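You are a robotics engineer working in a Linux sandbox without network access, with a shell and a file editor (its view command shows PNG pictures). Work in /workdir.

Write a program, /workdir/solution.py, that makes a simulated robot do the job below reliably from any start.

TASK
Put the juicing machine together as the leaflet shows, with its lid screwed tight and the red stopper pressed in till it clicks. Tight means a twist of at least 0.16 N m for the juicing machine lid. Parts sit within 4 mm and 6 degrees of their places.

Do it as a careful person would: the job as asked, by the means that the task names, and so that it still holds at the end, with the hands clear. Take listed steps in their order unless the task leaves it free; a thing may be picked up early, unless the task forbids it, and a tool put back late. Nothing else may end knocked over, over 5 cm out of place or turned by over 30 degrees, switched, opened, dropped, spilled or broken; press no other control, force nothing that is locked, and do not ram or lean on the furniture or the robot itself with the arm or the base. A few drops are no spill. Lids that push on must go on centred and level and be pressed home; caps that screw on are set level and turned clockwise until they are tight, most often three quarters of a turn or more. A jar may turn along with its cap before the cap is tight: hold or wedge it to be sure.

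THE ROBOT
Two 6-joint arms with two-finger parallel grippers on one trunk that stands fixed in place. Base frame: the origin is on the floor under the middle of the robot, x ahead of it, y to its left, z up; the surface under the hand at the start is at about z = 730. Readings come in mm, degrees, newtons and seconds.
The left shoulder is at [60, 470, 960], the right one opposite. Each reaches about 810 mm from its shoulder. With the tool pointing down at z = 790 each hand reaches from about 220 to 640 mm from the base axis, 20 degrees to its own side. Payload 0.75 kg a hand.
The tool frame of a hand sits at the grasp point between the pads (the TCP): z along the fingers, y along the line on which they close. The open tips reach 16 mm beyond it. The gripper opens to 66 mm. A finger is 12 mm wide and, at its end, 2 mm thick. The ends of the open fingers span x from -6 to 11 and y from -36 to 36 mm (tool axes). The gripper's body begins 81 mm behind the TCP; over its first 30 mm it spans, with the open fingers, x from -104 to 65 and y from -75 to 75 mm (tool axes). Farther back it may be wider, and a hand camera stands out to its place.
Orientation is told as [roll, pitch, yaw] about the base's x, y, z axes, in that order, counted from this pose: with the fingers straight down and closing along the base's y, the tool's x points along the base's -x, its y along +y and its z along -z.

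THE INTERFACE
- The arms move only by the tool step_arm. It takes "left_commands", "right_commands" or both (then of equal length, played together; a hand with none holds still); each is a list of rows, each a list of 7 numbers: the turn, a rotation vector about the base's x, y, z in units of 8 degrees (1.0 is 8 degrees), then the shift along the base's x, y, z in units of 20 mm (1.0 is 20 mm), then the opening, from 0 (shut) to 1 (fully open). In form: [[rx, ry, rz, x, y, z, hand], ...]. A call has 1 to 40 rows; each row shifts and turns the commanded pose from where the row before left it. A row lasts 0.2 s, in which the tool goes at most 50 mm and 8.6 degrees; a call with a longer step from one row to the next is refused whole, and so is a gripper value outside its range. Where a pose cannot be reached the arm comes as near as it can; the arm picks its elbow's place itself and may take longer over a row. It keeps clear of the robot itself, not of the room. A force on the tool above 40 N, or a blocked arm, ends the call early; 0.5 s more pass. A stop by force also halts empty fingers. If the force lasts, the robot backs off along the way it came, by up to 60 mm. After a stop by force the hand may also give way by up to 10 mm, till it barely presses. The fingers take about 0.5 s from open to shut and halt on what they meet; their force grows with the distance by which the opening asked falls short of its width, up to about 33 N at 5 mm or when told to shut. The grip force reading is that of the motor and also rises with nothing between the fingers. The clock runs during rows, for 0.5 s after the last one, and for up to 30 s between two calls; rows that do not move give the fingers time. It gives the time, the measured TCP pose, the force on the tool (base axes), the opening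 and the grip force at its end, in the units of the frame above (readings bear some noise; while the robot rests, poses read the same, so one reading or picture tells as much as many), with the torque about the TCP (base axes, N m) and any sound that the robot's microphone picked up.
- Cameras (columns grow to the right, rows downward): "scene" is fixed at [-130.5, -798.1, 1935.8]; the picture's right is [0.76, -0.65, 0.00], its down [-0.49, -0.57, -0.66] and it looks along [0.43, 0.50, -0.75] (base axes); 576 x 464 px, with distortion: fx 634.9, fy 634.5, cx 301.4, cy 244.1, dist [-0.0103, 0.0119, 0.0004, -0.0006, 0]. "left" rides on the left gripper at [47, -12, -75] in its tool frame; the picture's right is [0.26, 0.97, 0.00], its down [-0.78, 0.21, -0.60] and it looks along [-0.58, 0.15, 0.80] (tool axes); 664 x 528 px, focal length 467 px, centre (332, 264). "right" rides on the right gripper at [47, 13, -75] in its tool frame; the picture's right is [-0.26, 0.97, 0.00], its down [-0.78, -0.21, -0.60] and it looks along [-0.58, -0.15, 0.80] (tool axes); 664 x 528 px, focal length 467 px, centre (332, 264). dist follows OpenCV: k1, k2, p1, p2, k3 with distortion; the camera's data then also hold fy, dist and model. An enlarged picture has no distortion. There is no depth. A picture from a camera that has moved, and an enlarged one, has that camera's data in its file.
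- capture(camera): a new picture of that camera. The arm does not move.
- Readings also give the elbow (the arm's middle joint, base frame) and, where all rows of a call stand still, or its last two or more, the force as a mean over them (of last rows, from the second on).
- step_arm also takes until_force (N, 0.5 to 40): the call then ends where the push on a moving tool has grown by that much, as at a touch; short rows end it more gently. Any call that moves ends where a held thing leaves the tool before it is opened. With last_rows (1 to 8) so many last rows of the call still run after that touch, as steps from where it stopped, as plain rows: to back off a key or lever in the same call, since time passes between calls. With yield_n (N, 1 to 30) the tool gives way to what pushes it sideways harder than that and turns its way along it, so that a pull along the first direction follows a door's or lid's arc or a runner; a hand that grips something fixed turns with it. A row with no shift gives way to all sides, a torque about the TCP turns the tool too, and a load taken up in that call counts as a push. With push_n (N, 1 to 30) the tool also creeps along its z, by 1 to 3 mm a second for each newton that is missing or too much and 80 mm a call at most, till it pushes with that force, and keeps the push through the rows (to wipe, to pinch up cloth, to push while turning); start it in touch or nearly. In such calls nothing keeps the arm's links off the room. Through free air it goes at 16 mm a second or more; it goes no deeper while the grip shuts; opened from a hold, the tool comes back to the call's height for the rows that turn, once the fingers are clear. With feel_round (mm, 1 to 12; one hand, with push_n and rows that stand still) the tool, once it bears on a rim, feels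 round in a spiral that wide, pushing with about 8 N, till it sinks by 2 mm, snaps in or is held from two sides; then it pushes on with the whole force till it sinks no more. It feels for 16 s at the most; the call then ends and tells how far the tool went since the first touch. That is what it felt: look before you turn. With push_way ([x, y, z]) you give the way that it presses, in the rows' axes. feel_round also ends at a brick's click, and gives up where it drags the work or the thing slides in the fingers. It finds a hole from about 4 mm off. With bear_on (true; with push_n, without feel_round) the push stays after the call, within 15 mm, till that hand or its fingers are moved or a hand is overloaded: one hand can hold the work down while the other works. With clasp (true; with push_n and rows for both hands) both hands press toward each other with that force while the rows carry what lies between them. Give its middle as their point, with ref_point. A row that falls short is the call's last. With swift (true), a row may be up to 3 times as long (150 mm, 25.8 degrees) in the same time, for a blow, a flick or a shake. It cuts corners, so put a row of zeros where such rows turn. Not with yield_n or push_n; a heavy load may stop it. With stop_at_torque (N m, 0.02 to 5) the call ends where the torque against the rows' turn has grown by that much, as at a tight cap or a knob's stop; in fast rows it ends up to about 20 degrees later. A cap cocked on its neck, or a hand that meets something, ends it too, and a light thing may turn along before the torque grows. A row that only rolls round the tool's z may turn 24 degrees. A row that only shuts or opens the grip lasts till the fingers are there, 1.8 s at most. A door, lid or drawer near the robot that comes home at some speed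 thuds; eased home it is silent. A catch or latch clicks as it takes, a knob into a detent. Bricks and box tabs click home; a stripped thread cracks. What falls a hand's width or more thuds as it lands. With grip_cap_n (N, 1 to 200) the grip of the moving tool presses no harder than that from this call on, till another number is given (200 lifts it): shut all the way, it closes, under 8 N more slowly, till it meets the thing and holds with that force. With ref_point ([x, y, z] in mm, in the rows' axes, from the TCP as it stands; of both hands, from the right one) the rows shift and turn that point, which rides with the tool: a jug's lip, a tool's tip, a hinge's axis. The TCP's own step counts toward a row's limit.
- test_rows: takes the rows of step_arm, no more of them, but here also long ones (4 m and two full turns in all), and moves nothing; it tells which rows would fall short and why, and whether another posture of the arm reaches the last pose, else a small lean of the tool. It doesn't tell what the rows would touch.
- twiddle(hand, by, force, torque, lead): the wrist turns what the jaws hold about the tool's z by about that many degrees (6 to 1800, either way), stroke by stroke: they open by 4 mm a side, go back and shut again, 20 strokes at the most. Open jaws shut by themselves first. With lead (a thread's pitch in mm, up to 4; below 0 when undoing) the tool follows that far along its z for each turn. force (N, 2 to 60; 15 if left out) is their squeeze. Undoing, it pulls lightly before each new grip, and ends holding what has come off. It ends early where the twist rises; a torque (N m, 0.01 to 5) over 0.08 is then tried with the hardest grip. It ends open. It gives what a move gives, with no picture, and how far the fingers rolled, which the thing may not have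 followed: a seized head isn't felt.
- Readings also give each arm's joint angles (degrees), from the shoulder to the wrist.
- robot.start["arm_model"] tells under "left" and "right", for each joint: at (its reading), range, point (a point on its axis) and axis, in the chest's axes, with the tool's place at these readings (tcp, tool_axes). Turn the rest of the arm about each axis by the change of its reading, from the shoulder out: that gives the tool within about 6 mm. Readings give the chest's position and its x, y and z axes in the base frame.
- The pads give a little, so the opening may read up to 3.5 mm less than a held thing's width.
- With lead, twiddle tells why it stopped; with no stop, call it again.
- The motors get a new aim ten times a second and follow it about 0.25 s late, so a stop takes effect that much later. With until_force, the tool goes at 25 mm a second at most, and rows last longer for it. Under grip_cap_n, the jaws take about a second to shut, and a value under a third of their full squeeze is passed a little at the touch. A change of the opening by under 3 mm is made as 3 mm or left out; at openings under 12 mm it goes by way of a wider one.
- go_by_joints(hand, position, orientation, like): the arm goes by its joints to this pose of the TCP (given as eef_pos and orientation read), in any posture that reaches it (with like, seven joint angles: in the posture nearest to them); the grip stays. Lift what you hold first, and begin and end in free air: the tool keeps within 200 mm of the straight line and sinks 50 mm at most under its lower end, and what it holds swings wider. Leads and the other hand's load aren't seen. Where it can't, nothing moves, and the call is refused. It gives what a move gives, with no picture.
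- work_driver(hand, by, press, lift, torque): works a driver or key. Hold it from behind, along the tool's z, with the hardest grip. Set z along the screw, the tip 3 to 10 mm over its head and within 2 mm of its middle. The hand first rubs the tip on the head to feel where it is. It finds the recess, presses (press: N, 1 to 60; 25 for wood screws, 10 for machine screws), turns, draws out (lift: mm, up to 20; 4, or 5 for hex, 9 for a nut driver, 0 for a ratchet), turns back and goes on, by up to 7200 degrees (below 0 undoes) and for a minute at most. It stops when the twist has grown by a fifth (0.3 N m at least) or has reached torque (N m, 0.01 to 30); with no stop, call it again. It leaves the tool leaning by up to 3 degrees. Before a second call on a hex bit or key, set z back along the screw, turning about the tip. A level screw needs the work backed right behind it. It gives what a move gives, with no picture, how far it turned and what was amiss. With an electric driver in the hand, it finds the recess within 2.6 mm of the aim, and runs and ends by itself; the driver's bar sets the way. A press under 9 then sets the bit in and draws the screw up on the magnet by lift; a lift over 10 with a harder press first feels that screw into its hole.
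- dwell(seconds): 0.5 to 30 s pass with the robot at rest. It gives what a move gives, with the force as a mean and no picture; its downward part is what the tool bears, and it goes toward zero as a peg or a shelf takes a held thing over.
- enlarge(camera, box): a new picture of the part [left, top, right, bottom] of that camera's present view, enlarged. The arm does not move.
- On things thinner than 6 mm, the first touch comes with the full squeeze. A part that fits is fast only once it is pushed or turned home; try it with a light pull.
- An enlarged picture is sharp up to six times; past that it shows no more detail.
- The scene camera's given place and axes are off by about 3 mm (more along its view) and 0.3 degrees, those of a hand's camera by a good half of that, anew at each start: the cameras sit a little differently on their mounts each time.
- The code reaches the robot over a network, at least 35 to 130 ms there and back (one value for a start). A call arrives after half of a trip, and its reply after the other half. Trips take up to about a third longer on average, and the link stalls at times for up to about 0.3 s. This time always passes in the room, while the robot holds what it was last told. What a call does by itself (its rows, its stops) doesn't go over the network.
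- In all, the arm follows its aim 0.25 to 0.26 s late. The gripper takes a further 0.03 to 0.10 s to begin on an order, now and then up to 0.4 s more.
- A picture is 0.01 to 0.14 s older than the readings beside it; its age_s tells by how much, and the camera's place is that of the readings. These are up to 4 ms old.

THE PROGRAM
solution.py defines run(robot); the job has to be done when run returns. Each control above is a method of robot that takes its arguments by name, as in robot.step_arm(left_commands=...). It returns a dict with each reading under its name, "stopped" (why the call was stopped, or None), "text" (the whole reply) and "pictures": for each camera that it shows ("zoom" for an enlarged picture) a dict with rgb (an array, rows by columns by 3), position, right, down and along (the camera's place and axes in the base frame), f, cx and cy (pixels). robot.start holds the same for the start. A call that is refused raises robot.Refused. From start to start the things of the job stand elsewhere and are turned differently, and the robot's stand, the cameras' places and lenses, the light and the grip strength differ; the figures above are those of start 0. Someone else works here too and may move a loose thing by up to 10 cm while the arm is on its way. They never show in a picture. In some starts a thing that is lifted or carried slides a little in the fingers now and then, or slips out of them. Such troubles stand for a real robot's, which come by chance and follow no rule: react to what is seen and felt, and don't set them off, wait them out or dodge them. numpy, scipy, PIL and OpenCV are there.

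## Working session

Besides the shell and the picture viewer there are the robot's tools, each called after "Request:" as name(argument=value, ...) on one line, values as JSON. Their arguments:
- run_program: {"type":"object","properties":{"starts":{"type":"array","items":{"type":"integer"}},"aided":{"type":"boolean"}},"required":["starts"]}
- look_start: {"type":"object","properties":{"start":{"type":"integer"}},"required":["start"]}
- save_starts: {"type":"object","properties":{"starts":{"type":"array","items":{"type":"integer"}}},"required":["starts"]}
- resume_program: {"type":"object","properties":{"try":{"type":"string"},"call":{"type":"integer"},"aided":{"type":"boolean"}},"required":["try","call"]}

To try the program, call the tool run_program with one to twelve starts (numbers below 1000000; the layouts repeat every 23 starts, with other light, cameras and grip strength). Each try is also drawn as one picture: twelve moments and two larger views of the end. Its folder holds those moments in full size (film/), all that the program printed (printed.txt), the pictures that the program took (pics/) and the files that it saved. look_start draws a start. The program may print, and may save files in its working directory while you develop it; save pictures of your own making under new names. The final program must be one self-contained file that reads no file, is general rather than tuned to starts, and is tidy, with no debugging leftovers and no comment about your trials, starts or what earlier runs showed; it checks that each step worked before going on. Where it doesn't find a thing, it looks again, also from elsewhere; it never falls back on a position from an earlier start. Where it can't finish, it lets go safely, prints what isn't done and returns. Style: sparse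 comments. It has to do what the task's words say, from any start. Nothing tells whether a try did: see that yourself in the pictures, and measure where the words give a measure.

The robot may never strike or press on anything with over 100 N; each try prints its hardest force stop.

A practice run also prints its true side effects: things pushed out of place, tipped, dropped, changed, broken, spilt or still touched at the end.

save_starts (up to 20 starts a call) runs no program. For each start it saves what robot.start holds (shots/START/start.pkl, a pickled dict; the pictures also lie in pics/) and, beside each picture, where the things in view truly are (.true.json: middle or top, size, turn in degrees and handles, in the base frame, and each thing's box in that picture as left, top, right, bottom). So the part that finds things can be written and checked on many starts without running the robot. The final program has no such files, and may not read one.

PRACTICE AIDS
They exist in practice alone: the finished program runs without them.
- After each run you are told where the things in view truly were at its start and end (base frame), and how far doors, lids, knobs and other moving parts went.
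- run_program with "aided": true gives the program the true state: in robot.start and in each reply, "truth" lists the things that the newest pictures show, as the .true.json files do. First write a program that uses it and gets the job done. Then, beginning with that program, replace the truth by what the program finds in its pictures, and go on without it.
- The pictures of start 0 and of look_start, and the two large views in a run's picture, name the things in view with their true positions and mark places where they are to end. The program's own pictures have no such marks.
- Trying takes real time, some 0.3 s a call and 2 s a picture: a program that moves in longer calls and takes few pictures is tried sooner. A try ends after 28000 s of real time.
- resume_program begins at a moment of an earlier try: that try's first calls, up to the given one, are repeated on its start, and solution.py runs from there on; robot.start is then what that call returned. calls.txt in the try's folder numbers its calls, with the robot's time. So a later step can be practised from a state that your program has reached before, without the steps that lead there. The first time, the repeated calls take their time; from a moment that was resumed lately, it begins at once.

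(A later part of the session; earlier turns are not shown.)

```bash
cd /workdir && sed -n 1,260p dev/p7_job.py
```

```text
# ---------------------------------------------------------------- how each part is held and where it goes

class Grip:
    """The finger tips take a part at this radius and height, across this width, opened to this gap.

    The hand leans outward to suit a sloping wall, and may slant about the line on which it closes.
    The spare slants only serve to set a fallen part right again; one that is upside down is taken lower on its body.
    """

    def __init__(self, radius, height, width, gap, slants=(0, 12, 24), lean=0.0, force=200, spare=(42, 55)):
        self.radius, self.width, self.gap, self.force = radius, width, gap, force
        self.back = about("y", lean) @ UP
        each = np.array(sorted({sign * slant for slant in slants + spare for sign in (-1, 1)}) * 2)
        flips = np.repeat((0, 180), len(each) // 2)
        axes = about("y", lean) @ np.array([[0, 1, 0], [1, 0, 0], [0, 0, -1]]) @ about("z", flips) @ about("y", each)
        heights = height - 9 * (np.abs(each) > 120)
        self.poses = frame((radius, 0, 0) + heights[:, None] * UP - 11 * axes[:, :, 2], axes)
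        self.cost = ((np.abs(each) - slants[0]) / 30) ** 2 + 30 * np.isin(np.abs(each), spare)


class Seat:
    """The place of a part on the one below it, and the heights above that place that matter on the way in.

    The part clears everything at `top`, is lined up at each of the `gates`, may be let go once it
    is down to `engaged`, and is held no lower than `floor`. It may have to be turned by up to
    `swivel` before it fits.
    """

    def __init__(self, below, local, top=0, gates=(), engaged=0, floor=-3, swivel=0):
        self.below, self.local = below, local
        self.top, self.gates, self.engaged, self.floor, self.swivel = top, gates, engaged, floor, swivel

    @property
    def pose(self):
        return self.below.pose @ self.local if self.below else self.local

    def offset(self, body):
        """How far the part is from here: sideways, in height and in tilt."""
        gap = body.place - self.pose[:3, 3]
        return norm(gap[:2]), gap[2], tilt_of(inverse(self.pose) @ body.pose)


GRIPS = {"base": Grip(67.2, 151, 5, 26, (0, 15, 25, 35, 45)),
         "beaker": Grip(40.6, 82, 3, 24, lean=3.9), "cup": Grip(40.6, 82, 3, 24, lean=3.9),
         "sieve": Grip(40.7, 27, 10.5, 28), "bowl": Grip(62.6, 69, 3, 24, lean=1.5),
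         "seal": Grip(0, 16, 35.5, 49, (0, 8, 16, 21, 26), force=4, spare=(45, 60, 75, 90, 105, 120, 135, 165)),
         "cage": Grip(55.4, 59, 5, 22), "strainer": Grip(52.6, 67, 10.5, 27, lean=28),
         "auger": Grip(0, 68, 21.4, 40, (0, 12, 24, 36), spare=(50, 65, 80)),
         "lid": Grip(0, 64, 54, 66, (0, 12, 24, 36), spare=(50, 65, 80)),
         "hopper": Grip(46, 35, 2.5, 20, (0, 12), lean=42),
         "pusher": Grip(0, 74, 31, 50, (24, 36, 48, 60), spare=(75, 90)),
         "stopper": Grip(0, 24, 21.8, 42, (45, 60, 75, 90, 105, 120), spare=(135, 165))}
# Second grips for a part that is upside down, and tilts at which it is set down so that it tips onto a better side.
RESCUES = {"sieve": Grip(0, 3, 58, 66, (50,), lean=180, spare=(0, 25)),
           "lid": Grip(68, 5, 4.5, 22, (50,), lean=180, spare=(0, 25)),
           "hopper": Grip(29.5, 6, 3.4, 18, (50,), lean=180, spare=(0, 25))}
TIPPING = {"sieve": (72,), "lid": (25, 50), "hopper": (82,)}
PRESSES = {"seal": Grip(0, 24, 0, 28, (0, 4), spare=()), "stopper": Grip(0, 37, 0, 8, (0, 10, 20), spare=(55,))}
SEATS = {"cup": ("base", polar(RING_RADIUS, PULP_SIDE, PLATE_TOP), 4, [4], 6),
         "beaker": ("base", polar(RING_RADIUS, JUICE_SIDE, PLATE_TOP), 4, [4], 6),
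         "sieve": ("beaker", UP * 68.5, 22, [12], 6),
         "bowl": ("base", UP * DECK, 46, [16], 11),
         "seal": ("base", UP * DECK, 85, [41, 16], 18, 11),
         "cage": ("bowl", UP * 5, 80, [80], 36, 28),
         "strainer": ("bowl", UP * 5, 80, [30], 34, 26),
         "auger": ("base", UP * (DECK + 20), 65, [26], 19, -3, 60),
         "lid": ("bowl", UP * 79, 21, [6], 3),
         "hopper": ("lid", UP * 65, 16, [16], 8),
         "pusher": ("hopper", UP * -32, 76, [50], 25),
         "stopper": ("bowl", polar(SPOUT_RADIUS, JUICE_SIDE, 11.7), 12.3, [12.3], 9)}
SIDES = {"left": ("lid", "bowl", "hopper", "auger", "pusher"),
         "right": ("sieve", "cage", "strainer", "cup", "beaker", "seal", "stopper")}
TURN_STEP = 15
TURNS = spun(np.arange(0, 360, TURN_STEP))
COLLAR = np.r_[-120:121:15, 170, 180, 190]  # clear of the notches for the spouts
PADS = frame((0, 0, 11))
AWKWARD = 24.0
ATTEMPTS = 6
LID_TRAVEL, LID_TURN, LID_TORQUE = 5.0, 270.0, 0.38


def hover(arm, seat):
    """Where a load waits, counted from clear of its seat: the way on from there takes up the shoulder's friction."""
    return 25 * UP + 14 * unit((arm.shoulder - seat.pose[:3, 3]) * (1, 1, 0))


# ---------------------------------------------------------------- looking

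class Eyes:
    """Finds the parts and keeps their estimates fresh."""

    def __init__(self, world, mover):
        self.world, self.mover, self.things = world, mover, world.things

    def view(self, arm, target, size, dips, subject=None, busy=()):
        """Looks at a spot from where the least is in the way; the other hand is about to take the busy poses."""
        world, other = self.world, self.world.other(arm)
        heading, dips = (180, (38, 28, 48)) if by_stand(target) else (bearing(target - arm.shoulder), dips)
        options = np.array([(swing, dip, far) for swing in range(-45, 46, 15) for dip in dips for far in (0, 60, 130)])
        poses = np.array([viewpoint(arm, target, heading + swing, dip, 170 + 2.2 * size + far)
                          for swing, dip, far in options])
        cost = Space(world, arm, gap=FULL_GAP, busy=busy).cost(poses, margin=44) / 2
        cost += (((options - (0, dips[0], 0)) / (45, 25, 90)) ** 2).sum(1)
        screens = [(body.shape, body.pose) for body in world.known() if body is not subject]
        screens += other.solids(busy[0] if busy else None) + [(STAND, frame())]
        points = target + [polar(0.7 * size, angle, z * size) for angle in range(0, 360, 45) for z in (-0.6, 0.6)]
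        for i in np.argsort(cost)[:25]:
            eye = carry(poses[i], world.cameras[arm.name].local[:3, 3])
            cost[i] += 8 * np.any([shape.hides(pose, eye, points) for shape, pose in screens], axis=0).mean() - 8
            cost[i] += min(length_of(arm.pose, poses[i]) / 60, 1)
        if not np.isfinite(cost.min()):
            raise Blocked(f"the {arm.name} hand finds no place to look from")
        if arm.opening < 1:
            self.mover.jaws(arm, FULL_GAP)
        if length_of(arm.pose, poses[cost.argmin()]) > 20:
            self.mover.travel(arm, poses[cost.argmin()])
        return world.look(arm.name)

    def watch(self, arm, body, pose, busy):
        """Sets this hand's camera on the part's coming pose."""
        self.view(arm, carry(pose, body.shape.middle), min(body.shape.size, 75), (28, 15, 42), body, busy)

    def park(self, arm):
        self.mover.travel(arm, viewpoint(arm, np.array([500, 380 * arm.side, 745]), 0, 72, 410))

    def examine(self, body, arms):
        """Looks at a part with these hands' cameras and the fixed one. Returns the best share of it found."""
        found = [self.world.look(arm.name) for arm in arms]
        found.append(self.world.look("scene", body.middle, 2 * body.shape.size + 110))
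        return max(each.get(body, 0) for each in found)

    def confirm(self, body, arms):
        """Makes sure that a thing at rest has not been moved."""
        if body not in self.world.seen and self.examine(body, arms) < SEEN / 2:
            body.vague = True
            raise Failure(f"the {body.name} is not where it was")

    def doubt(self, body):
        """Allows for the play that a part has in its seat."""
        self.world.loosen(body, np.r_[0.5, 0.5, 0, 0, 0, DEG if body.parent else 0.2 * DEG])

    def survey(self):
        world = self.world
        for arm in world.arms.values():
            self.mover.travel(arm, viewpoint(arm, np.array([520, 0, 745]), -45 * arm.side, 42, 520))
        tiles = [View(world, world.shoot("scene", np.array([470, y, 760]), 480), world.cameras["scene"])
                 for y in (330, 0, -330)]
        for name, xs, ys in (("base", (450, 660), (-110, 140)), ("left tray", (450, 600), (220, 490)),
                             ("right tray", (450, 600), (-440, -180))):
            body = self.things[name]
            world.put(body, likeliest(world, body, tiles, xs, ys), np.r_[15, 15, 0.3, 0.002, 0.002, 2 * DEG])
            for tile in tiles:
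                world.fit(tile.picture, [body])
            body.vague = False
        for arm in world.arms.values():
            world.look(arm.name)
        for arm in world.arms.values():
            views = (tiles[:2] if arm.name == "left" else tiles[1:]) + self.scan(arm)
            for body in map(self.things.get, SIDES[arm.name]):
                self.assume(body, likeliest(world, body, views, (190, 750), sorted((30 * arm.side, 620 * arm.side))))
            if "cup" in SIDES[arm.name]:
                self.tell_apart(self.things["cup"], self.things["beaker"], views)

    def tell_apart(self, dark, light, views):
        """Sorts out two parts that have the same outline."""
        shades = [np.median(np.concatenate([view.shades(body) for view in views])) for body in (dark, light)]
        if shades[0] > shades[1]:
            for body, pose in ((dark, light.pose), (light, dark.pose)):
                self.assume(body, pose)

    def scan(self, arm):
        """Views of this hand's half of the table."""
        views = []
        for x, y, heading, dip in ((520, 230, -45, 65), (520, 330, 0, 72), (500, 480, 0, 72), (300, 300, -25, 82)):
            self.mover.travel(arm, viewpoint(arm, np.array([x, y * arm.side, 745]), heading * arm.side, dip, 410))
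            self.world.look(arm.name)
            views.append(View(self.world, self.world.picture, self.things[arm.name + " tray"]))
        return views

    def assume(self, body, pose):
        """The body rests on the table at about this pose."""
        self.world.put(body, pose, np.zeros(6))
        self.world.loosen(body, np.r_[4, 4, 0.3, 0.002, 0.002, 3 * DEG], frame(pose[:3, 3]))
        if body.name == "stopper":
            self.world.loosen(body, spread(1, 5))

    def trial(self, body, views, pose, askew):
        """Fits the thing to the views from this pose. Returns the share of it found in each."""
        self.assume(body, pose)
        if askew:
            self.world.loosen(body, spread(6, 8))
        return [self.world.fit(view.picture, [body]).get(body, 0) for view in views]

    def refind(self, body, views):
        """Searches fresh views round the place where a loose thing was. Returns whether it is found."""
        before, bounds = body.pose, body.middle[:2, None] + (-130, 130)
        tilts = postures(body) if body.fallen else [min(postures(body), key=lambda tilt: abs(tilt - tilt_of(before)))]
        poses = [before] + [likeliest(self.world, body, views, *bounds, tilt) for tilt in tilts]
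        poses += [end_for_end(body, pose) for pose in poses[1:] if on_side(pose)]
        for askew in (body.fallen, True):
            best = max(poses, key=lambda pose: sum(self.trial(body, views, pose, askew)) - 0.1 * (tilt_of(pose) > 45))
            if max(self.trial(body, views, best, askew)) > FOUND:
                body.vague = False
                return True
        self.assume(body, before)
        return False

    def plainness(self, arm, body, share):
        """Joins the share of a thing's edges found in this hand's last picture with how well its colour fits."""
        view = View(self.world, self.world.picture, self.world.cameras[arm.name])
        score, shown = view.evidence(body, body.pose[None], False)
        return (share + 1.1 * score[0] / (shown[0] + 0.1)) / 2

    def spot(self, arm, body, size, dips):
        """Looks for a loose thing from near by, and for neighbours that have shifted. Returns how plainly it shows.

        A part that turns up in a new place is judged from more sides.
        """
        world, before, body.vague = self.world, body.pose, True
        found = self.view(arm, body.middle, size, dips, body)
        views = [View(world, world.picture, world.cameras[arm.name])]
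        if body.fallen:
            views.append(View(world, world.shoot("scene", body.middle, 340), world.cameras["scene"]))
        if not self.refind(body, views):
            return 0
        for other, share in found.items():
            loose = other.name in SEATS and other is not body and not other.parent
            if loose and share < SEEN / 2 and norm(other.place - body.place) < 160:
                self.refind(other, views)
        if body.name not in SEATS or not body.fallen and norm(body.place - before[:3, 3]) < 20:
            return 1
        signs = []
        for dips in ((42, 30, 54), (78, 66, 54)):
            world.loosen(body, spread(1, 2 * body.fallen))
            with suppress(Blocked):
                share = self.view(arm, body.middle, min(size, 60), dips, body).get(body, 0)
                signs.append(self.plainness(arm, body, share))
        return np.mean(signs or 0)

    def spotted(self, body, size, dips):
        """Spots the thing with the nearer hand that can get there."""
        for arm in sorted(self.world.arms.values(), key=lambda arm: (bool(arm.load), norm(arm.shoulder - body.place))):
            with suppress(Blocked):
                return self.spot(arm, body, size, dips)
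        return 0

    def inspect(self, body):
        """Finds a loose thing anew, as it may have been moved or toppled. It is sought all over till it is plain."""
        before, size = body.pose, np.clip(body.shape.size, 50, 100)
        finds = [(self.spotted(body, size, (62, 50, 74)), body.pose)]
        patches = grid((260, 621), (-540, 541), 180.0, [TABLE]) + self.world.rng.uniform(-1, 1, 3) * (25, 70, 0)
        if low(body):
            patches = np.r_[patches, [(STAND_FRONT, y, TABLE) for y in (-440, -220, 220, 440)]]
        patches = sorted(patches, key=lambda point: norm(point - before[:3, 3])) if body.name in SEATS else []
        for pose in [before] + [frame(point) @ resting(body) for point in patches]:
            if finds[-1][0] >= 0.4:
                break
            self.assume(body, pose)
            body.fallen = body.name in SEATS
            finds.append((self.spotted(body, 110, (74, 62, 50)), body.pose))
```

```bash
cd /workdir && cat dev/p6_find.py && cat dev/p4_world.py
```

```text
# ---------------------------------------------------------------- finding things

# Colours as log green, log red over green and log green over blue.
PAINT = {"beaker": (5.1, -0.08, 0.0), "cup": (4.3, -0.05, -0.02), "sieve": (4.8, 0.6, 0.7),
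         "bowl": (4.7, -0.13, -0.03), "seal": (4.8, 0.6, 0.7), "cage": (4.85, -0.37, 0.5),
         "strainer": (4.3, -0.04, -0.02), "auger": (4.3, 0.31, 0.26), "lid": (4.6, -0.1, -0.03),
         "hopper": (5.25, 0.0, 0.06), "pusher": (4.15, -0.03, -0.01), "stopper": (4.15, 1.1, 0.03),
         "left tray": (4.85, -0.28, 0.0), "right tray": (4.85, -0.28, 0.0)}
KEYED = ("base", "bowl", "left tray", "right tray")
# The tilts at which a part can rest, the usual one first.
POSTURES = {"beaker": (0, 86), "cup": (0, 86), "sieve": (0, 180), "seal": (0, 88, 180), "cage": (0, 88),
            "strainer": (0, 73), "auger": (0, 84), "lid": (0, 124), "hopper": (0, 61, 180), "pusher": (0, 83),
            "stopper": (90, 180)}


class View:
    """A picture kept together with the pose that its camera had beside an anchor, a thing at rest."""

    def __init__(self, world, picture, anchor):
        self.picture, self.anchor = picture, anchor
        self.local = inverse(anchor.pose) @ picture.camera.pose
        level = np.log(cv2.blur(picture.rgb, (3, 3)).astype(np.float32) + 12)
        self.tint = np.dstack([level[..., 1], level[..., 0] - level[..., 1], level[..., 1] - level[..., 2]])
        cells = np.moveaxis(np.indices(picture.size // 8 + 1), 0, 2).reshape(-1, 2) * 8 + 4
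        far = self.eye[:3, 3] + 3000 * picture.rays(self.eye, cells)
        hidden = np.any([shape.hides(pose, self.eye[:3, 3], far)
                         for arm in world.arms.values() for shape, pose in arm.solids()], axis=0)
        self.free = ~hidden.reshape(picture.size // 8 + 1)

    @property
    def eye(self):
        return self.anchor.pose @ self.local

    def sample(self, poses, points):
        pixels, depth = self.picture.project(self.eye, carry_all(poses, points))
        whole = np.clip(pixels, 0, self.picture.size - 1).astype(np.int32)
        free = self.free[whole[..., 0] // 8, whole[..., 1] // 8]
        return pixels, whole, free & self.picture.inside(pixels) & (depth > 40)

    def shades(self, body):
        """The brightness all over the body, as far as it shows."""
        _, whole, free = self.sample(body.pose[None], body.shape.skin(SKIN_STEP))
        return self.tint[whole[..., 1], whole[..., 0], 0][free]

    def evidence(self, body, poses, coarse):
        """How well the body would explain the picture at each pose, and how much of it would show."""
        shape, rng = body.shape, np.random.default_rng(0)
        score, shown = np.zeros((2, len(poses)))
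        middles, depth = self.picture.project(self.eye, poses[:, :3, :3] @ shape.middle + poses[:, :3, 3])
        chosen = (depth > 60) & self.picture.inside(middles, -40)
        if not chosen.any():
            return score, shown
        poses = poses[chosen]
        eyes = np.einsum("nji,nj->ni", poses[:, :3, :3], self.eye[:3, 3] - poses[:, :3, 3])
        if body.name not in KEYED:
            poses = poses @ spun(np.arctan2(eyes[:, 1], eyes[:, 0]) / DEG)
            eyes = np.c_[np.hypot(eyes[:, 0], eyes[:, 1]), 0 * eyes[:, 0], eyes[:, 2]]
        eye = np.median(eyes, axis=0)
        points, tangents, _ = shape.edges(eye, shape.size / 20)
        seen = rng.permutation(np.flatnonzero(~shape.hides(frame(), eye, points)))[:50 if coarse else 250]
        pixels, _, free = self.sample(poses, points[seen])
        along = self.sample(poses, points[seen] + tangents[seen])[0] - pixels
        blur = (3 if self.picture.f / np.median(depth[chosen]) < 1.3 else 6) if coarse else 1.5
        edge = self.picture.match(pixels, along[..., ::-1] * (1, -1), blur) * (blur / 1.5) ** 0.5
        score[chosen], shown[chosen] = (edge * free).mean(1), free.mean(1)
        if body.name in PAINT:
            points = rng.permutation(shape.skin(SKIN_STEP))[:120]
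            _, whole, free = self.sample(poses, points[~shape.hides(frame(), eye, points)][:16 if coarse else 60])
            tolerance = np.r_[0.45, 0.09 + 0.2 * np.abs(PAINT[body.name][1:])]
            off = ((self.tint[whole[..., 1], whole[..., 0]] - PAINT[body.name]) / tolerance) ** 2
            weight = {"stopper": 1.5, "seal": 0.6, "cup": 0.45}.get(body.name, 0.3)
            score[chosen] += weight * ((np.exp(-0.5 * off.sum(2)) - 0.3) * free).mean(1)
        return score, shown


def postures(body):
    return POSTURES.get(body.name, (0,))


def toppled(body):
    return body.lying and postures(body)[0] == 0


def on_side(pose):
    return 45 < tilt_of(pose) < 135


def end_for_end(body, pose):
    middle = carry(pose, body.shape.middle)
    return shifted(spun(180) @ shifted(pose, -middle), middle)


def resting(body, tilt=None):
    """The body's pose over the point on which it rests."""
    tilt = postures(body)[0] if tilt is None else tilt
    pose = frame(axes=about("y", tilt)) @ frame(-UP * body.shape.middle)
    return shifted(pose, -UP * carry(pose, body.shape.corners)[:, 2].min())


def floor_under(world, points):
    height = np.full(len(points), TABLE)
    for tray in (world.things["left tray"], world.things["right tray"]):
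        if tray.local is not None:
            height[(np.abs(carry(inverse(tray.pose), points)[:, :2]) < (172, 157)).all(1)] = TRAY
    base = world.things["base"]
    if base.local is not None:
        planes = base.shape.solids[0].planes
        level = carry(inverse(base.pose), points) * (1, 1, 0) + UP
        height[(level @ planes[:, :3].T + planes[:, 3] < 0).all(1)] = TABLE + PLATE_TOP
    return height


def grid(xs, ys, step, turns=(0,)):
    return np.stack(np.meshgrid(np.arange(*xs, step), np.arange(*ys, step), turns), 3).reshape(-1, 3)


def low(body):
    """Whether the part fits under the robot's stand, which overhangs the table."""
    return body.shape.height < STAND_BOTTOM - TABLE - 5


def by_stand(point):
    return point[0] < STAND_FRONT + 30


def likeliest(world, body, views, xs, ys, tilt=None):
    """The resting pose within these bounds that best explains the views."""
    large, posture = body.name == "base" or "tray" in body.name, resting(body, tilt)
    lying = on_side(posture)
    if large:
        heading = 0 if body.local is None else bearing(body.pose[:3, 0])
        spots = grid(xs, ys, 6.0, heading + np.arange(-6, 7, 3))
        rounds = [(6, 2, range(-4, 5)), (2, 1, (-0.5, 0, 0.5))]
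    elif lying:
        spots = grid(xs, ys, 6.0, range(0, 360, 15 if body.shape.size > 40 else 45))
        rounds = [(12, 3, range(0, 360, 15)), (3, 1, (-8, -4, 0, 4, 8))]
    else:
        spots = grid(xs, ys, 5.0)
        rounds = [(6, 1.5, [0])] + [(0, 1, range(0, 360, 2)), (2, 1, (-2, -1, 0, 1, 2))] * (body.name in KEYED)

    def rate(spots, coarse):
        points = spots * (1, 1, 0)
        points[:, 2] = TABLE if large else floor_under(world, points)
        poses, scores = frame(points, about("z", spots[:, 2])) @ posture, np.zeros(len(spots))
        for group in [spots[:, 2] == angle for angle in np.unique(spots[:, 2])] if lying else [slice(None)]:
            score, shown = np.sum([view.evidence(body, poses[group], coarse) for view in views], axis=0)
            scores[group] = score / (shown + 0.6)
        return scores, poses

    if not large:
        behind = carry(inverse(world.things["left tray"].pose), spots * (1, 1, 0)) - LEAFLET.corners.min(0)
        spots = spots[((behind[:, 0] < -10) | (behind[:, 1] < 0)) & (spots[:, 0] > STAND_FRONT - 27 * low(body))]
    for other in world.known():
        if other is not body and "tray" not in other.name and not large:
            centre = other.middle if other.lying else other.place
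            taken = np.linalg.norm(spots[:, :2] - centre[:2], axis=1) < min(other.shape.radius, 60)
            if other.name == "base" and not body.fallen:
                taken |= (np.abs(carry(inverse(other.pose), spots * (1, 1, 0))[:, :2] + (90, 0)) < (60, 115)).all(1)
            spots = spots[~taken]
    rough, results = rate(spots, True)[0], []
    for _ in range(3):
        spot = spots[rough.argmax()]
        rough[np.linalg.norm((spots - spot)[:, :2], axis=1) < 20] = -1
        for reach, step, turns in rounds:
            near = spot + grid((-reach, reach + 0.1), (-reach, reach + 0.1), step, turns)
            scores, poses = rate(near, False)
            spot = near[scores.argmax()]
        results.append((poses[scores.argmax()], scores.max()))
    return max(results, key=lambda result: result[1])[0]
# ---------------------------------------------------------------- what is where

UPPER_ARM, FOREARM, WRIST = 305.9, 300.0, 200.0
JOINT_RANGE = np.array([(-170, 170), (-85, 78), (19, 160), (-168, 168), (20, 122), (-171, 171)])
SAG = np.array([0, -0.6, 0.15, 0, -1.0, 0])
FULL_GAP = 66.0
STRAY = spread(1.3, 0.25)
SEEN, FOUND, PLAIN = 0.25, 0.35, 0.5  # shares of a thing's edges that a picture bears out


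class Body:
    """A thing or camera with an estimated pose. Its six unknowns are a twist in its parent's axes."""

    def __init__(self, world, name, shape=None):
        self.name, self.shape = name, shape
        self.unknowns = world.allot(self, 6)
        self.parent = self.local = self.grip = None
        self.vague = self.fallen = False
        self.swings = 0

    @property
    def pose(self):
        return self.parent.pose @ self.local if self.parent else self.local

    @property
    def place(self):
        return self.pose[:3, 3]

    @property
    def middle(self):
        return carry(self.pose, self.shape.middle)

    @property
    def lying(self):
        return tilt_of(self.pose) > 45

    def slope(self):
        """How the pose in the room moves with the unknowns of the whole world."""
        if not self.parent:
            return self.unknowns
        above = self.parent.pose
        return both(above[:3, :3]) @ self.unknowns + lever(self.place - above[:3, 3]) @ self.parent.slope()

    def absorb(self, change):
        if self.local is not None:
            self.local = twisted(self.local, self.unknowns @ change)


class Arm:
    """An arm whose joints are off their readings by fixed angles, and whose hand strays a little besides.

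    Each joint's aim is its reading plus the lag, which friction or a push takes up, plus the sag.
    """

    def __init__(self, world, name, side):
        self.name, self.side = name, side
        self.shoulder = np.array([60.0, 470.0 * side, 960.0])
        self.unknowns = world.allot(self, 12)
        self.offsets, self.stray, self.lag = np.zeros((3, 6))
        self.sag, self.read, self.pose, self.load = SAG, None, None, None
        self.gap, self.opening = FULL_GAP, 1.0

    def joints(self, poses):
        wrist = poses[..., :3, 3] - WRIST * poses[..., :3, 2] - self.shoulder
        cos = ((wrist ** 2).sum(-1) - UPPER_ARM ** 2 - FOREARM ** 2) / (2 * UPPER_ARM * FOREARM)
        bend = np.arccos(np.clip(cos, -1, 1))
        lift = np.arctan2(np.hypot(wrist[..., 0], wrist[..., 1]), wrist[..., 2]) \
            - np.arctan2(FOREARM * np.sin(bend), UPPER_ARM + FOREARM * np.cos(bend))
        waist = np.arctan2(wrist[..., 1], wrist[..., 0])
        rest = about("y", -(lift + bend) / DEG) @ about("z", -waist / DEG) @ poses[..., :3, :3]
        return np.stack([waist, lift, bend, np.arctan2(rest[..., 1, 2], rest[..., 0, 2]),
                         np.arccos(np.clip(rest[..., 2, 2], -1, 1)),
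                         np.arctan2(rest[..., 2, 1], -rest[..., 2, 0])], -1) / DEG

    def chain(self, joints):
        """The frames after each of the six joints; the last one is the tool's."""
        frames, pose = [], frame(self.shoulder)
        for i, length in enumerate((0, 0, UPPER_ARM, 0, FOREARM, WRIST)):
            pose = pose @ frame((0, 0, length), about("zyyzyz"[i], joints[..., i]))
            frames.append(pose)
        return frames

    def refresh(self):
        self.frames = self.chain(self.joints(self.read) + self.offsets)
        self.pose = twisted(self.frames[5], self.stray)
        self.place = self.pose[:3, 3]

    def reading_for(self, pose):
        return self.chain(self.joints(twisted(pose, -self.stray)) - self.offsets)[5]

    def slack(self, poses):
        """Degrees left to the nearest joint limit; below zero the pose is out of reach."""
        joints = self.joints(poses) - self.offsets
        return np.minimum(joints - JOINT_RANGE[:, 0], JOINT_RANGE[:, 1] - joints).min(-1)

    def jacobian(self):
        axes = np.array([pose[:3, i] for pose, i in zip(self.frames, (2, 1, 1, 2, 1, 2))])
        arms = self.place - np.array([pose[:3, 3] for pose in self.frames])
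        return np.r_[np.cross(axes, arms).T, axes.T] * DEG

    def slope(self):
        return np.c_[self.jacobian(), np.eye(6)] @ self.unknowns

    def absorb(self, change):
        change = self.unknowns @ change
        self.offsets, self.stray = self.offsets + change[:6], self.stray + change[6:]
        self.refresh()

    def solids(self, pose=None):
        pose, frames = (self.pose, self.frames) if pose is None else (pose, self.chain(self.joints(pose)))
        fingers = [(shape, pose @ frame((0, side * self.gap / 2, 0))) for side, shape in FINGERS.items()]
        return fingers + [(PALM, pose), (LINK, frames[3]), (LINK, frames[1])]


class World:
    """The Kalman filter over arms, cameras and things, and the looks that feed it."""
    UNKNOWNS = 2 * 12 + (3 + len(SHAPES) + 1) * 6

    def __init__(self, robot):
        self.robot, self.rng = robot, np.random.default_rng(0)
        self.members, self.used, self.heard, self.seen = [], 0, "", set()
        self.covariance = np.zeros((self.UNKNOWNS, self.UNKNOWNS))
        self.arms = {name: Arm(self, name, side) for name, side in (("left", 1), ("right", -1))}
        self.things = {name: Body(self, name, shape) for name, shape in SHAPES.items() if name != "tray"}
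        self.things.update({name: Body(self, name, SHAPES["tray"]) for name in ("left tray", "right tray")})
        self.cameras = {name: Body(self, name) for name in ("scene", "left", "right")}
        self.lenses = {name: Picture(robot.start["pictures"][name]) for name in self.cameras}
        self.note(robot.start)
        self.put(self.cameras["scene"], self.lenses["scene"].pose, np.r_[3, 3, 6, np.full(3, 0.3 * DEG)])
        for name, arm in self.arms.items():
            self.add_noise(arm.unknowns.T, np.r_[1.2, 1.0, 1.2, 2.6, 2.0, 3.5, STRAY])
            mount = arm.pose @ inverse(arm.read) @ self.lenses[name].pose
            self.put(self.cameras[name], mount, np.r_[1.5, 1.5, 3, np.full(3, 0.17 * DEG)], arm)
        self.mounts = {name: camera.local for name, camera in self.cameras.items()}

    def allot(self, member, count):
        self.members.append(member)
        self.used += count
        return np.eye(self.UNKNOWNS)[self.used - count:self.used]

    def other(self, arm):
        return next(other for other in self.arms.values() if other is not arm)

    def add_noise(self, ways, sigma):
        self.covariance += (ways * sigma) @ (ways * sigma).T

    def absorb(self, change):
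        for member in self.members:
            member.absorb(change)

    def note(self, reply):
        self.heard += str(reply.get("heard", ""))
        for name, arm in self.arms.items():
            if name + "_eef_pos" in reply:
                axes = Rotation.from_euler("xyz", reply[name + "_orientation"], degrees=True).as_matrix()
                arm.gap, arm.force = reply[name + "_finger_gap"], np.array(reply[name + "_force"])
                self.moved(arm, frame(reply[name + "_eef_pos"], axes @ DOWN_POSE))

    def moved(self, arm, read):
        if arm.read is not None:
            way = norm(twist_between(arm.read, read) / spread(200, 50))
            kept = np.exp(-way)
            fading = np.eye(self.UNKNOWNS) - (1 - kept) * arm.unknowns[6:].T @ arm.unknowns[6:]
            self.covariance = fading @ self.covariance @ fading.T
            self.add_noise(arm.unknowns.T, np.r_[np.full(6, 0.03 * np.sqrt(way)), STRAY * np.sqrt(1 - kept ** 2)])
            arm.stray = arm.stray * kept
        arm.read = read
        arm.refresh()

    def put(self, body, pose, sigma, parent=None):
        """Starts the estimate of a body afresh."""
        body.parent, body.local = parent, inverse(parent.pose) @ pose if parent else pose
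        others = np.eye(self.UNKNOWNS) - body.unknowns.T @ body.unknowns
        self.covariance = others @ self.covariance @ others
        self.loosen(body, sigma)

    def loosen(self, body, sigma, pivot=None):
        """Adds doubt in the axes and about the origin of the pivot, a pose in the body's parent."""
        pivot = body.local if pivot is None else pivot
        body.vague = body.vague or max(sigma[:3]) >= 1
        self.add_noise(body.unknowns.T @ lever(body.local[:3, 3] - pivot[:3, 3]) @ both(pivot[:3, :3]), sigma)

    def relative_slope(self, body, other):
        if not other:
            return body.slope()
        return both(other.pose[:3, :3]).T @ (body.slope() - lever(body.place - other.place) @ other.slope())

    def attach(self, body, parent):
        """From now on the body rides with the parent; None is the room."""
        pose, slope = body.pose, self.relative_slope(body, parent)
        change = np.eye(self.UNKNOWNS) + body.unknowns.T @ (slope - body.unknowns)
        self.covariance = change @ self.covariance @ change.T
        body.parent, body.local = parent, inverse(parent.pose) @ pose if parent else pose

    def clicked(self):
        return "click" in self.heard or "snap" in self.heard

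    def known(self):
        return [body for body in self.things.values() if body.local is not None]

    def screens(self):
        robot = [(STAND, frame())] + [solid for arm in self.arms.values() for solid in arm.solids()]
        return [(body.shape, body.pose) for body in self.known()] + robot

    def shoot(self, name, point=None, width=None):
        """A new picture; with a point, enlarged until it is that wide there."""
        lens, reply = self.lenses[name], None
        if point is not None:
            pixel, depth = lens.project(self.cameras[name].pose, point)
            half = lens.size / 2 * np.clip(width * lens.f / max(depth, 1) / lens.size[1], 1 / 6, 1)
            if half[0] < 0.4 * lens.size[0]:
                pixel = np.clip(pixel, half, lens.size - half)
                reply = self.robot.enlarge(camera=name, box=[int(v) for v in np.r_[pixel - half, pixel + half]])
        picture = Picture(reply["pictures"]["zoom"] if reply else self.robot.capture(camera=name)["pictures"][name])
        picture.camera = self.cameras[name]
        if name in self.arms:
            self.moved(self.arms[name], picture.pose @ inverse(self.mounts[name]))
        return picture

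    def edges(self, picture, bodies):
        edges = Edges(picture, picture.camera.pose, [(body.shape, body.pose) for body in bodies], self.screens())
        motion = edges.by_eye @ picture.camera.slope()
        for owner, body in enumerate(bodies):
            mine = edges.owner == owner
            motion[mine] += edges.by_body[mine] @ body.slope()
        return edges, motion

    def fit(self, picture, bodies):
        """Updates the filter from the edges of these bodies. Returns the share found for each that should show."""
        edges, motion = self.edges(picture, bodies)
        missed = {body: 0.0 for i, body in enumerate(bodies) if (edges.owner == i).sum() >= 12}
        if not missed:
            return {}
        scale = np.sqrt(np.abs(np.diag(self.covariance))) + 1e-5
        sizes, ways = np.linalg.eigh(self.covariance / np.outer(scale, scale))
        root = scale[:, None] * ways * np.sqrt(np.maximum(sizes, 0))
        flat = motion.reshape(-1, self.UNKNOWNS) @ root
        sizes, ways = np.linalg.eigh(flat.T @ flat)
        root = root @ ways[:, sizes > min(0.01, sizes.max() / 2)]
        motion, zero = motion @ root, np.zeros(root.shape[1])
        fits = sorted((settle(picture, edges, motion, start, zero)
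                       for start in search(picture, edges, motion, self.rng)), key=lambda fit: -fit[3])
        values, information, support, merit = fits[0]
        rate = np.einsum("ni,nik->nk", edges.normals, motion) / np.maximum(3, 1.2 * edges.scale)[:, None]
        rival = max([fit[3] for fit in fits if np.mean((rate @ (fit[0] - values)) ** 2) > 1], default=-9)
        contrast = np.array([body.shape.contrast for body in bodies])
        if (support / contrast[edges.owner]).mean() < 0.2 or merit < 3 or merit - rival < 0.1 * merit + 1:
            return missed
        self.absorb(root @ values)
        for _ in range(4):
            if np.abs(motion @ values).max() < 12:
                break
            edges, motion = self.edges(picture, bodies)
            if len(motion) < 12:
                return missed
            motion, zero = motion @ root, zero - values
            values, information, support, merit = settle(picture, edges, motion, 0 * zero, zero, (3, 2, 1.4, 1, 0.8), 8)
            self.absorb(root @ values)
        self.covariance -= root @ (np.eye(len(values)) - np.linalg.inv(information)) @ root.T
        return {body: support[edges.owner == i].mean() / contrast[i]
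                for i, body in enumerate(bodies) if (edges.owner == i).sum() >= 12}

    def look(self, name, point=None, width=None):
        """Takes a picture and fits it: first all well-known things together, then the vague ones singly."""
        self.picture = self.shoot(name, point, width)
        for body in self.known():
            self.loosen(body, spread(0.04, (0.02, 0.02, 0)))
        vague = sorted((body for body in self.known() if body.vague), key=lambda body: -body.shape.size)
        found = self.fit(self.picture, [body for body in self.known() if not body.vague])
        for body in vague:
            found.update(self.fit(self.picture, [body]))
            body.vague = found.get(body, 0) < SEEN
        self.seen.update(body for body in found if found[body] >= SEEN)
        return found
```

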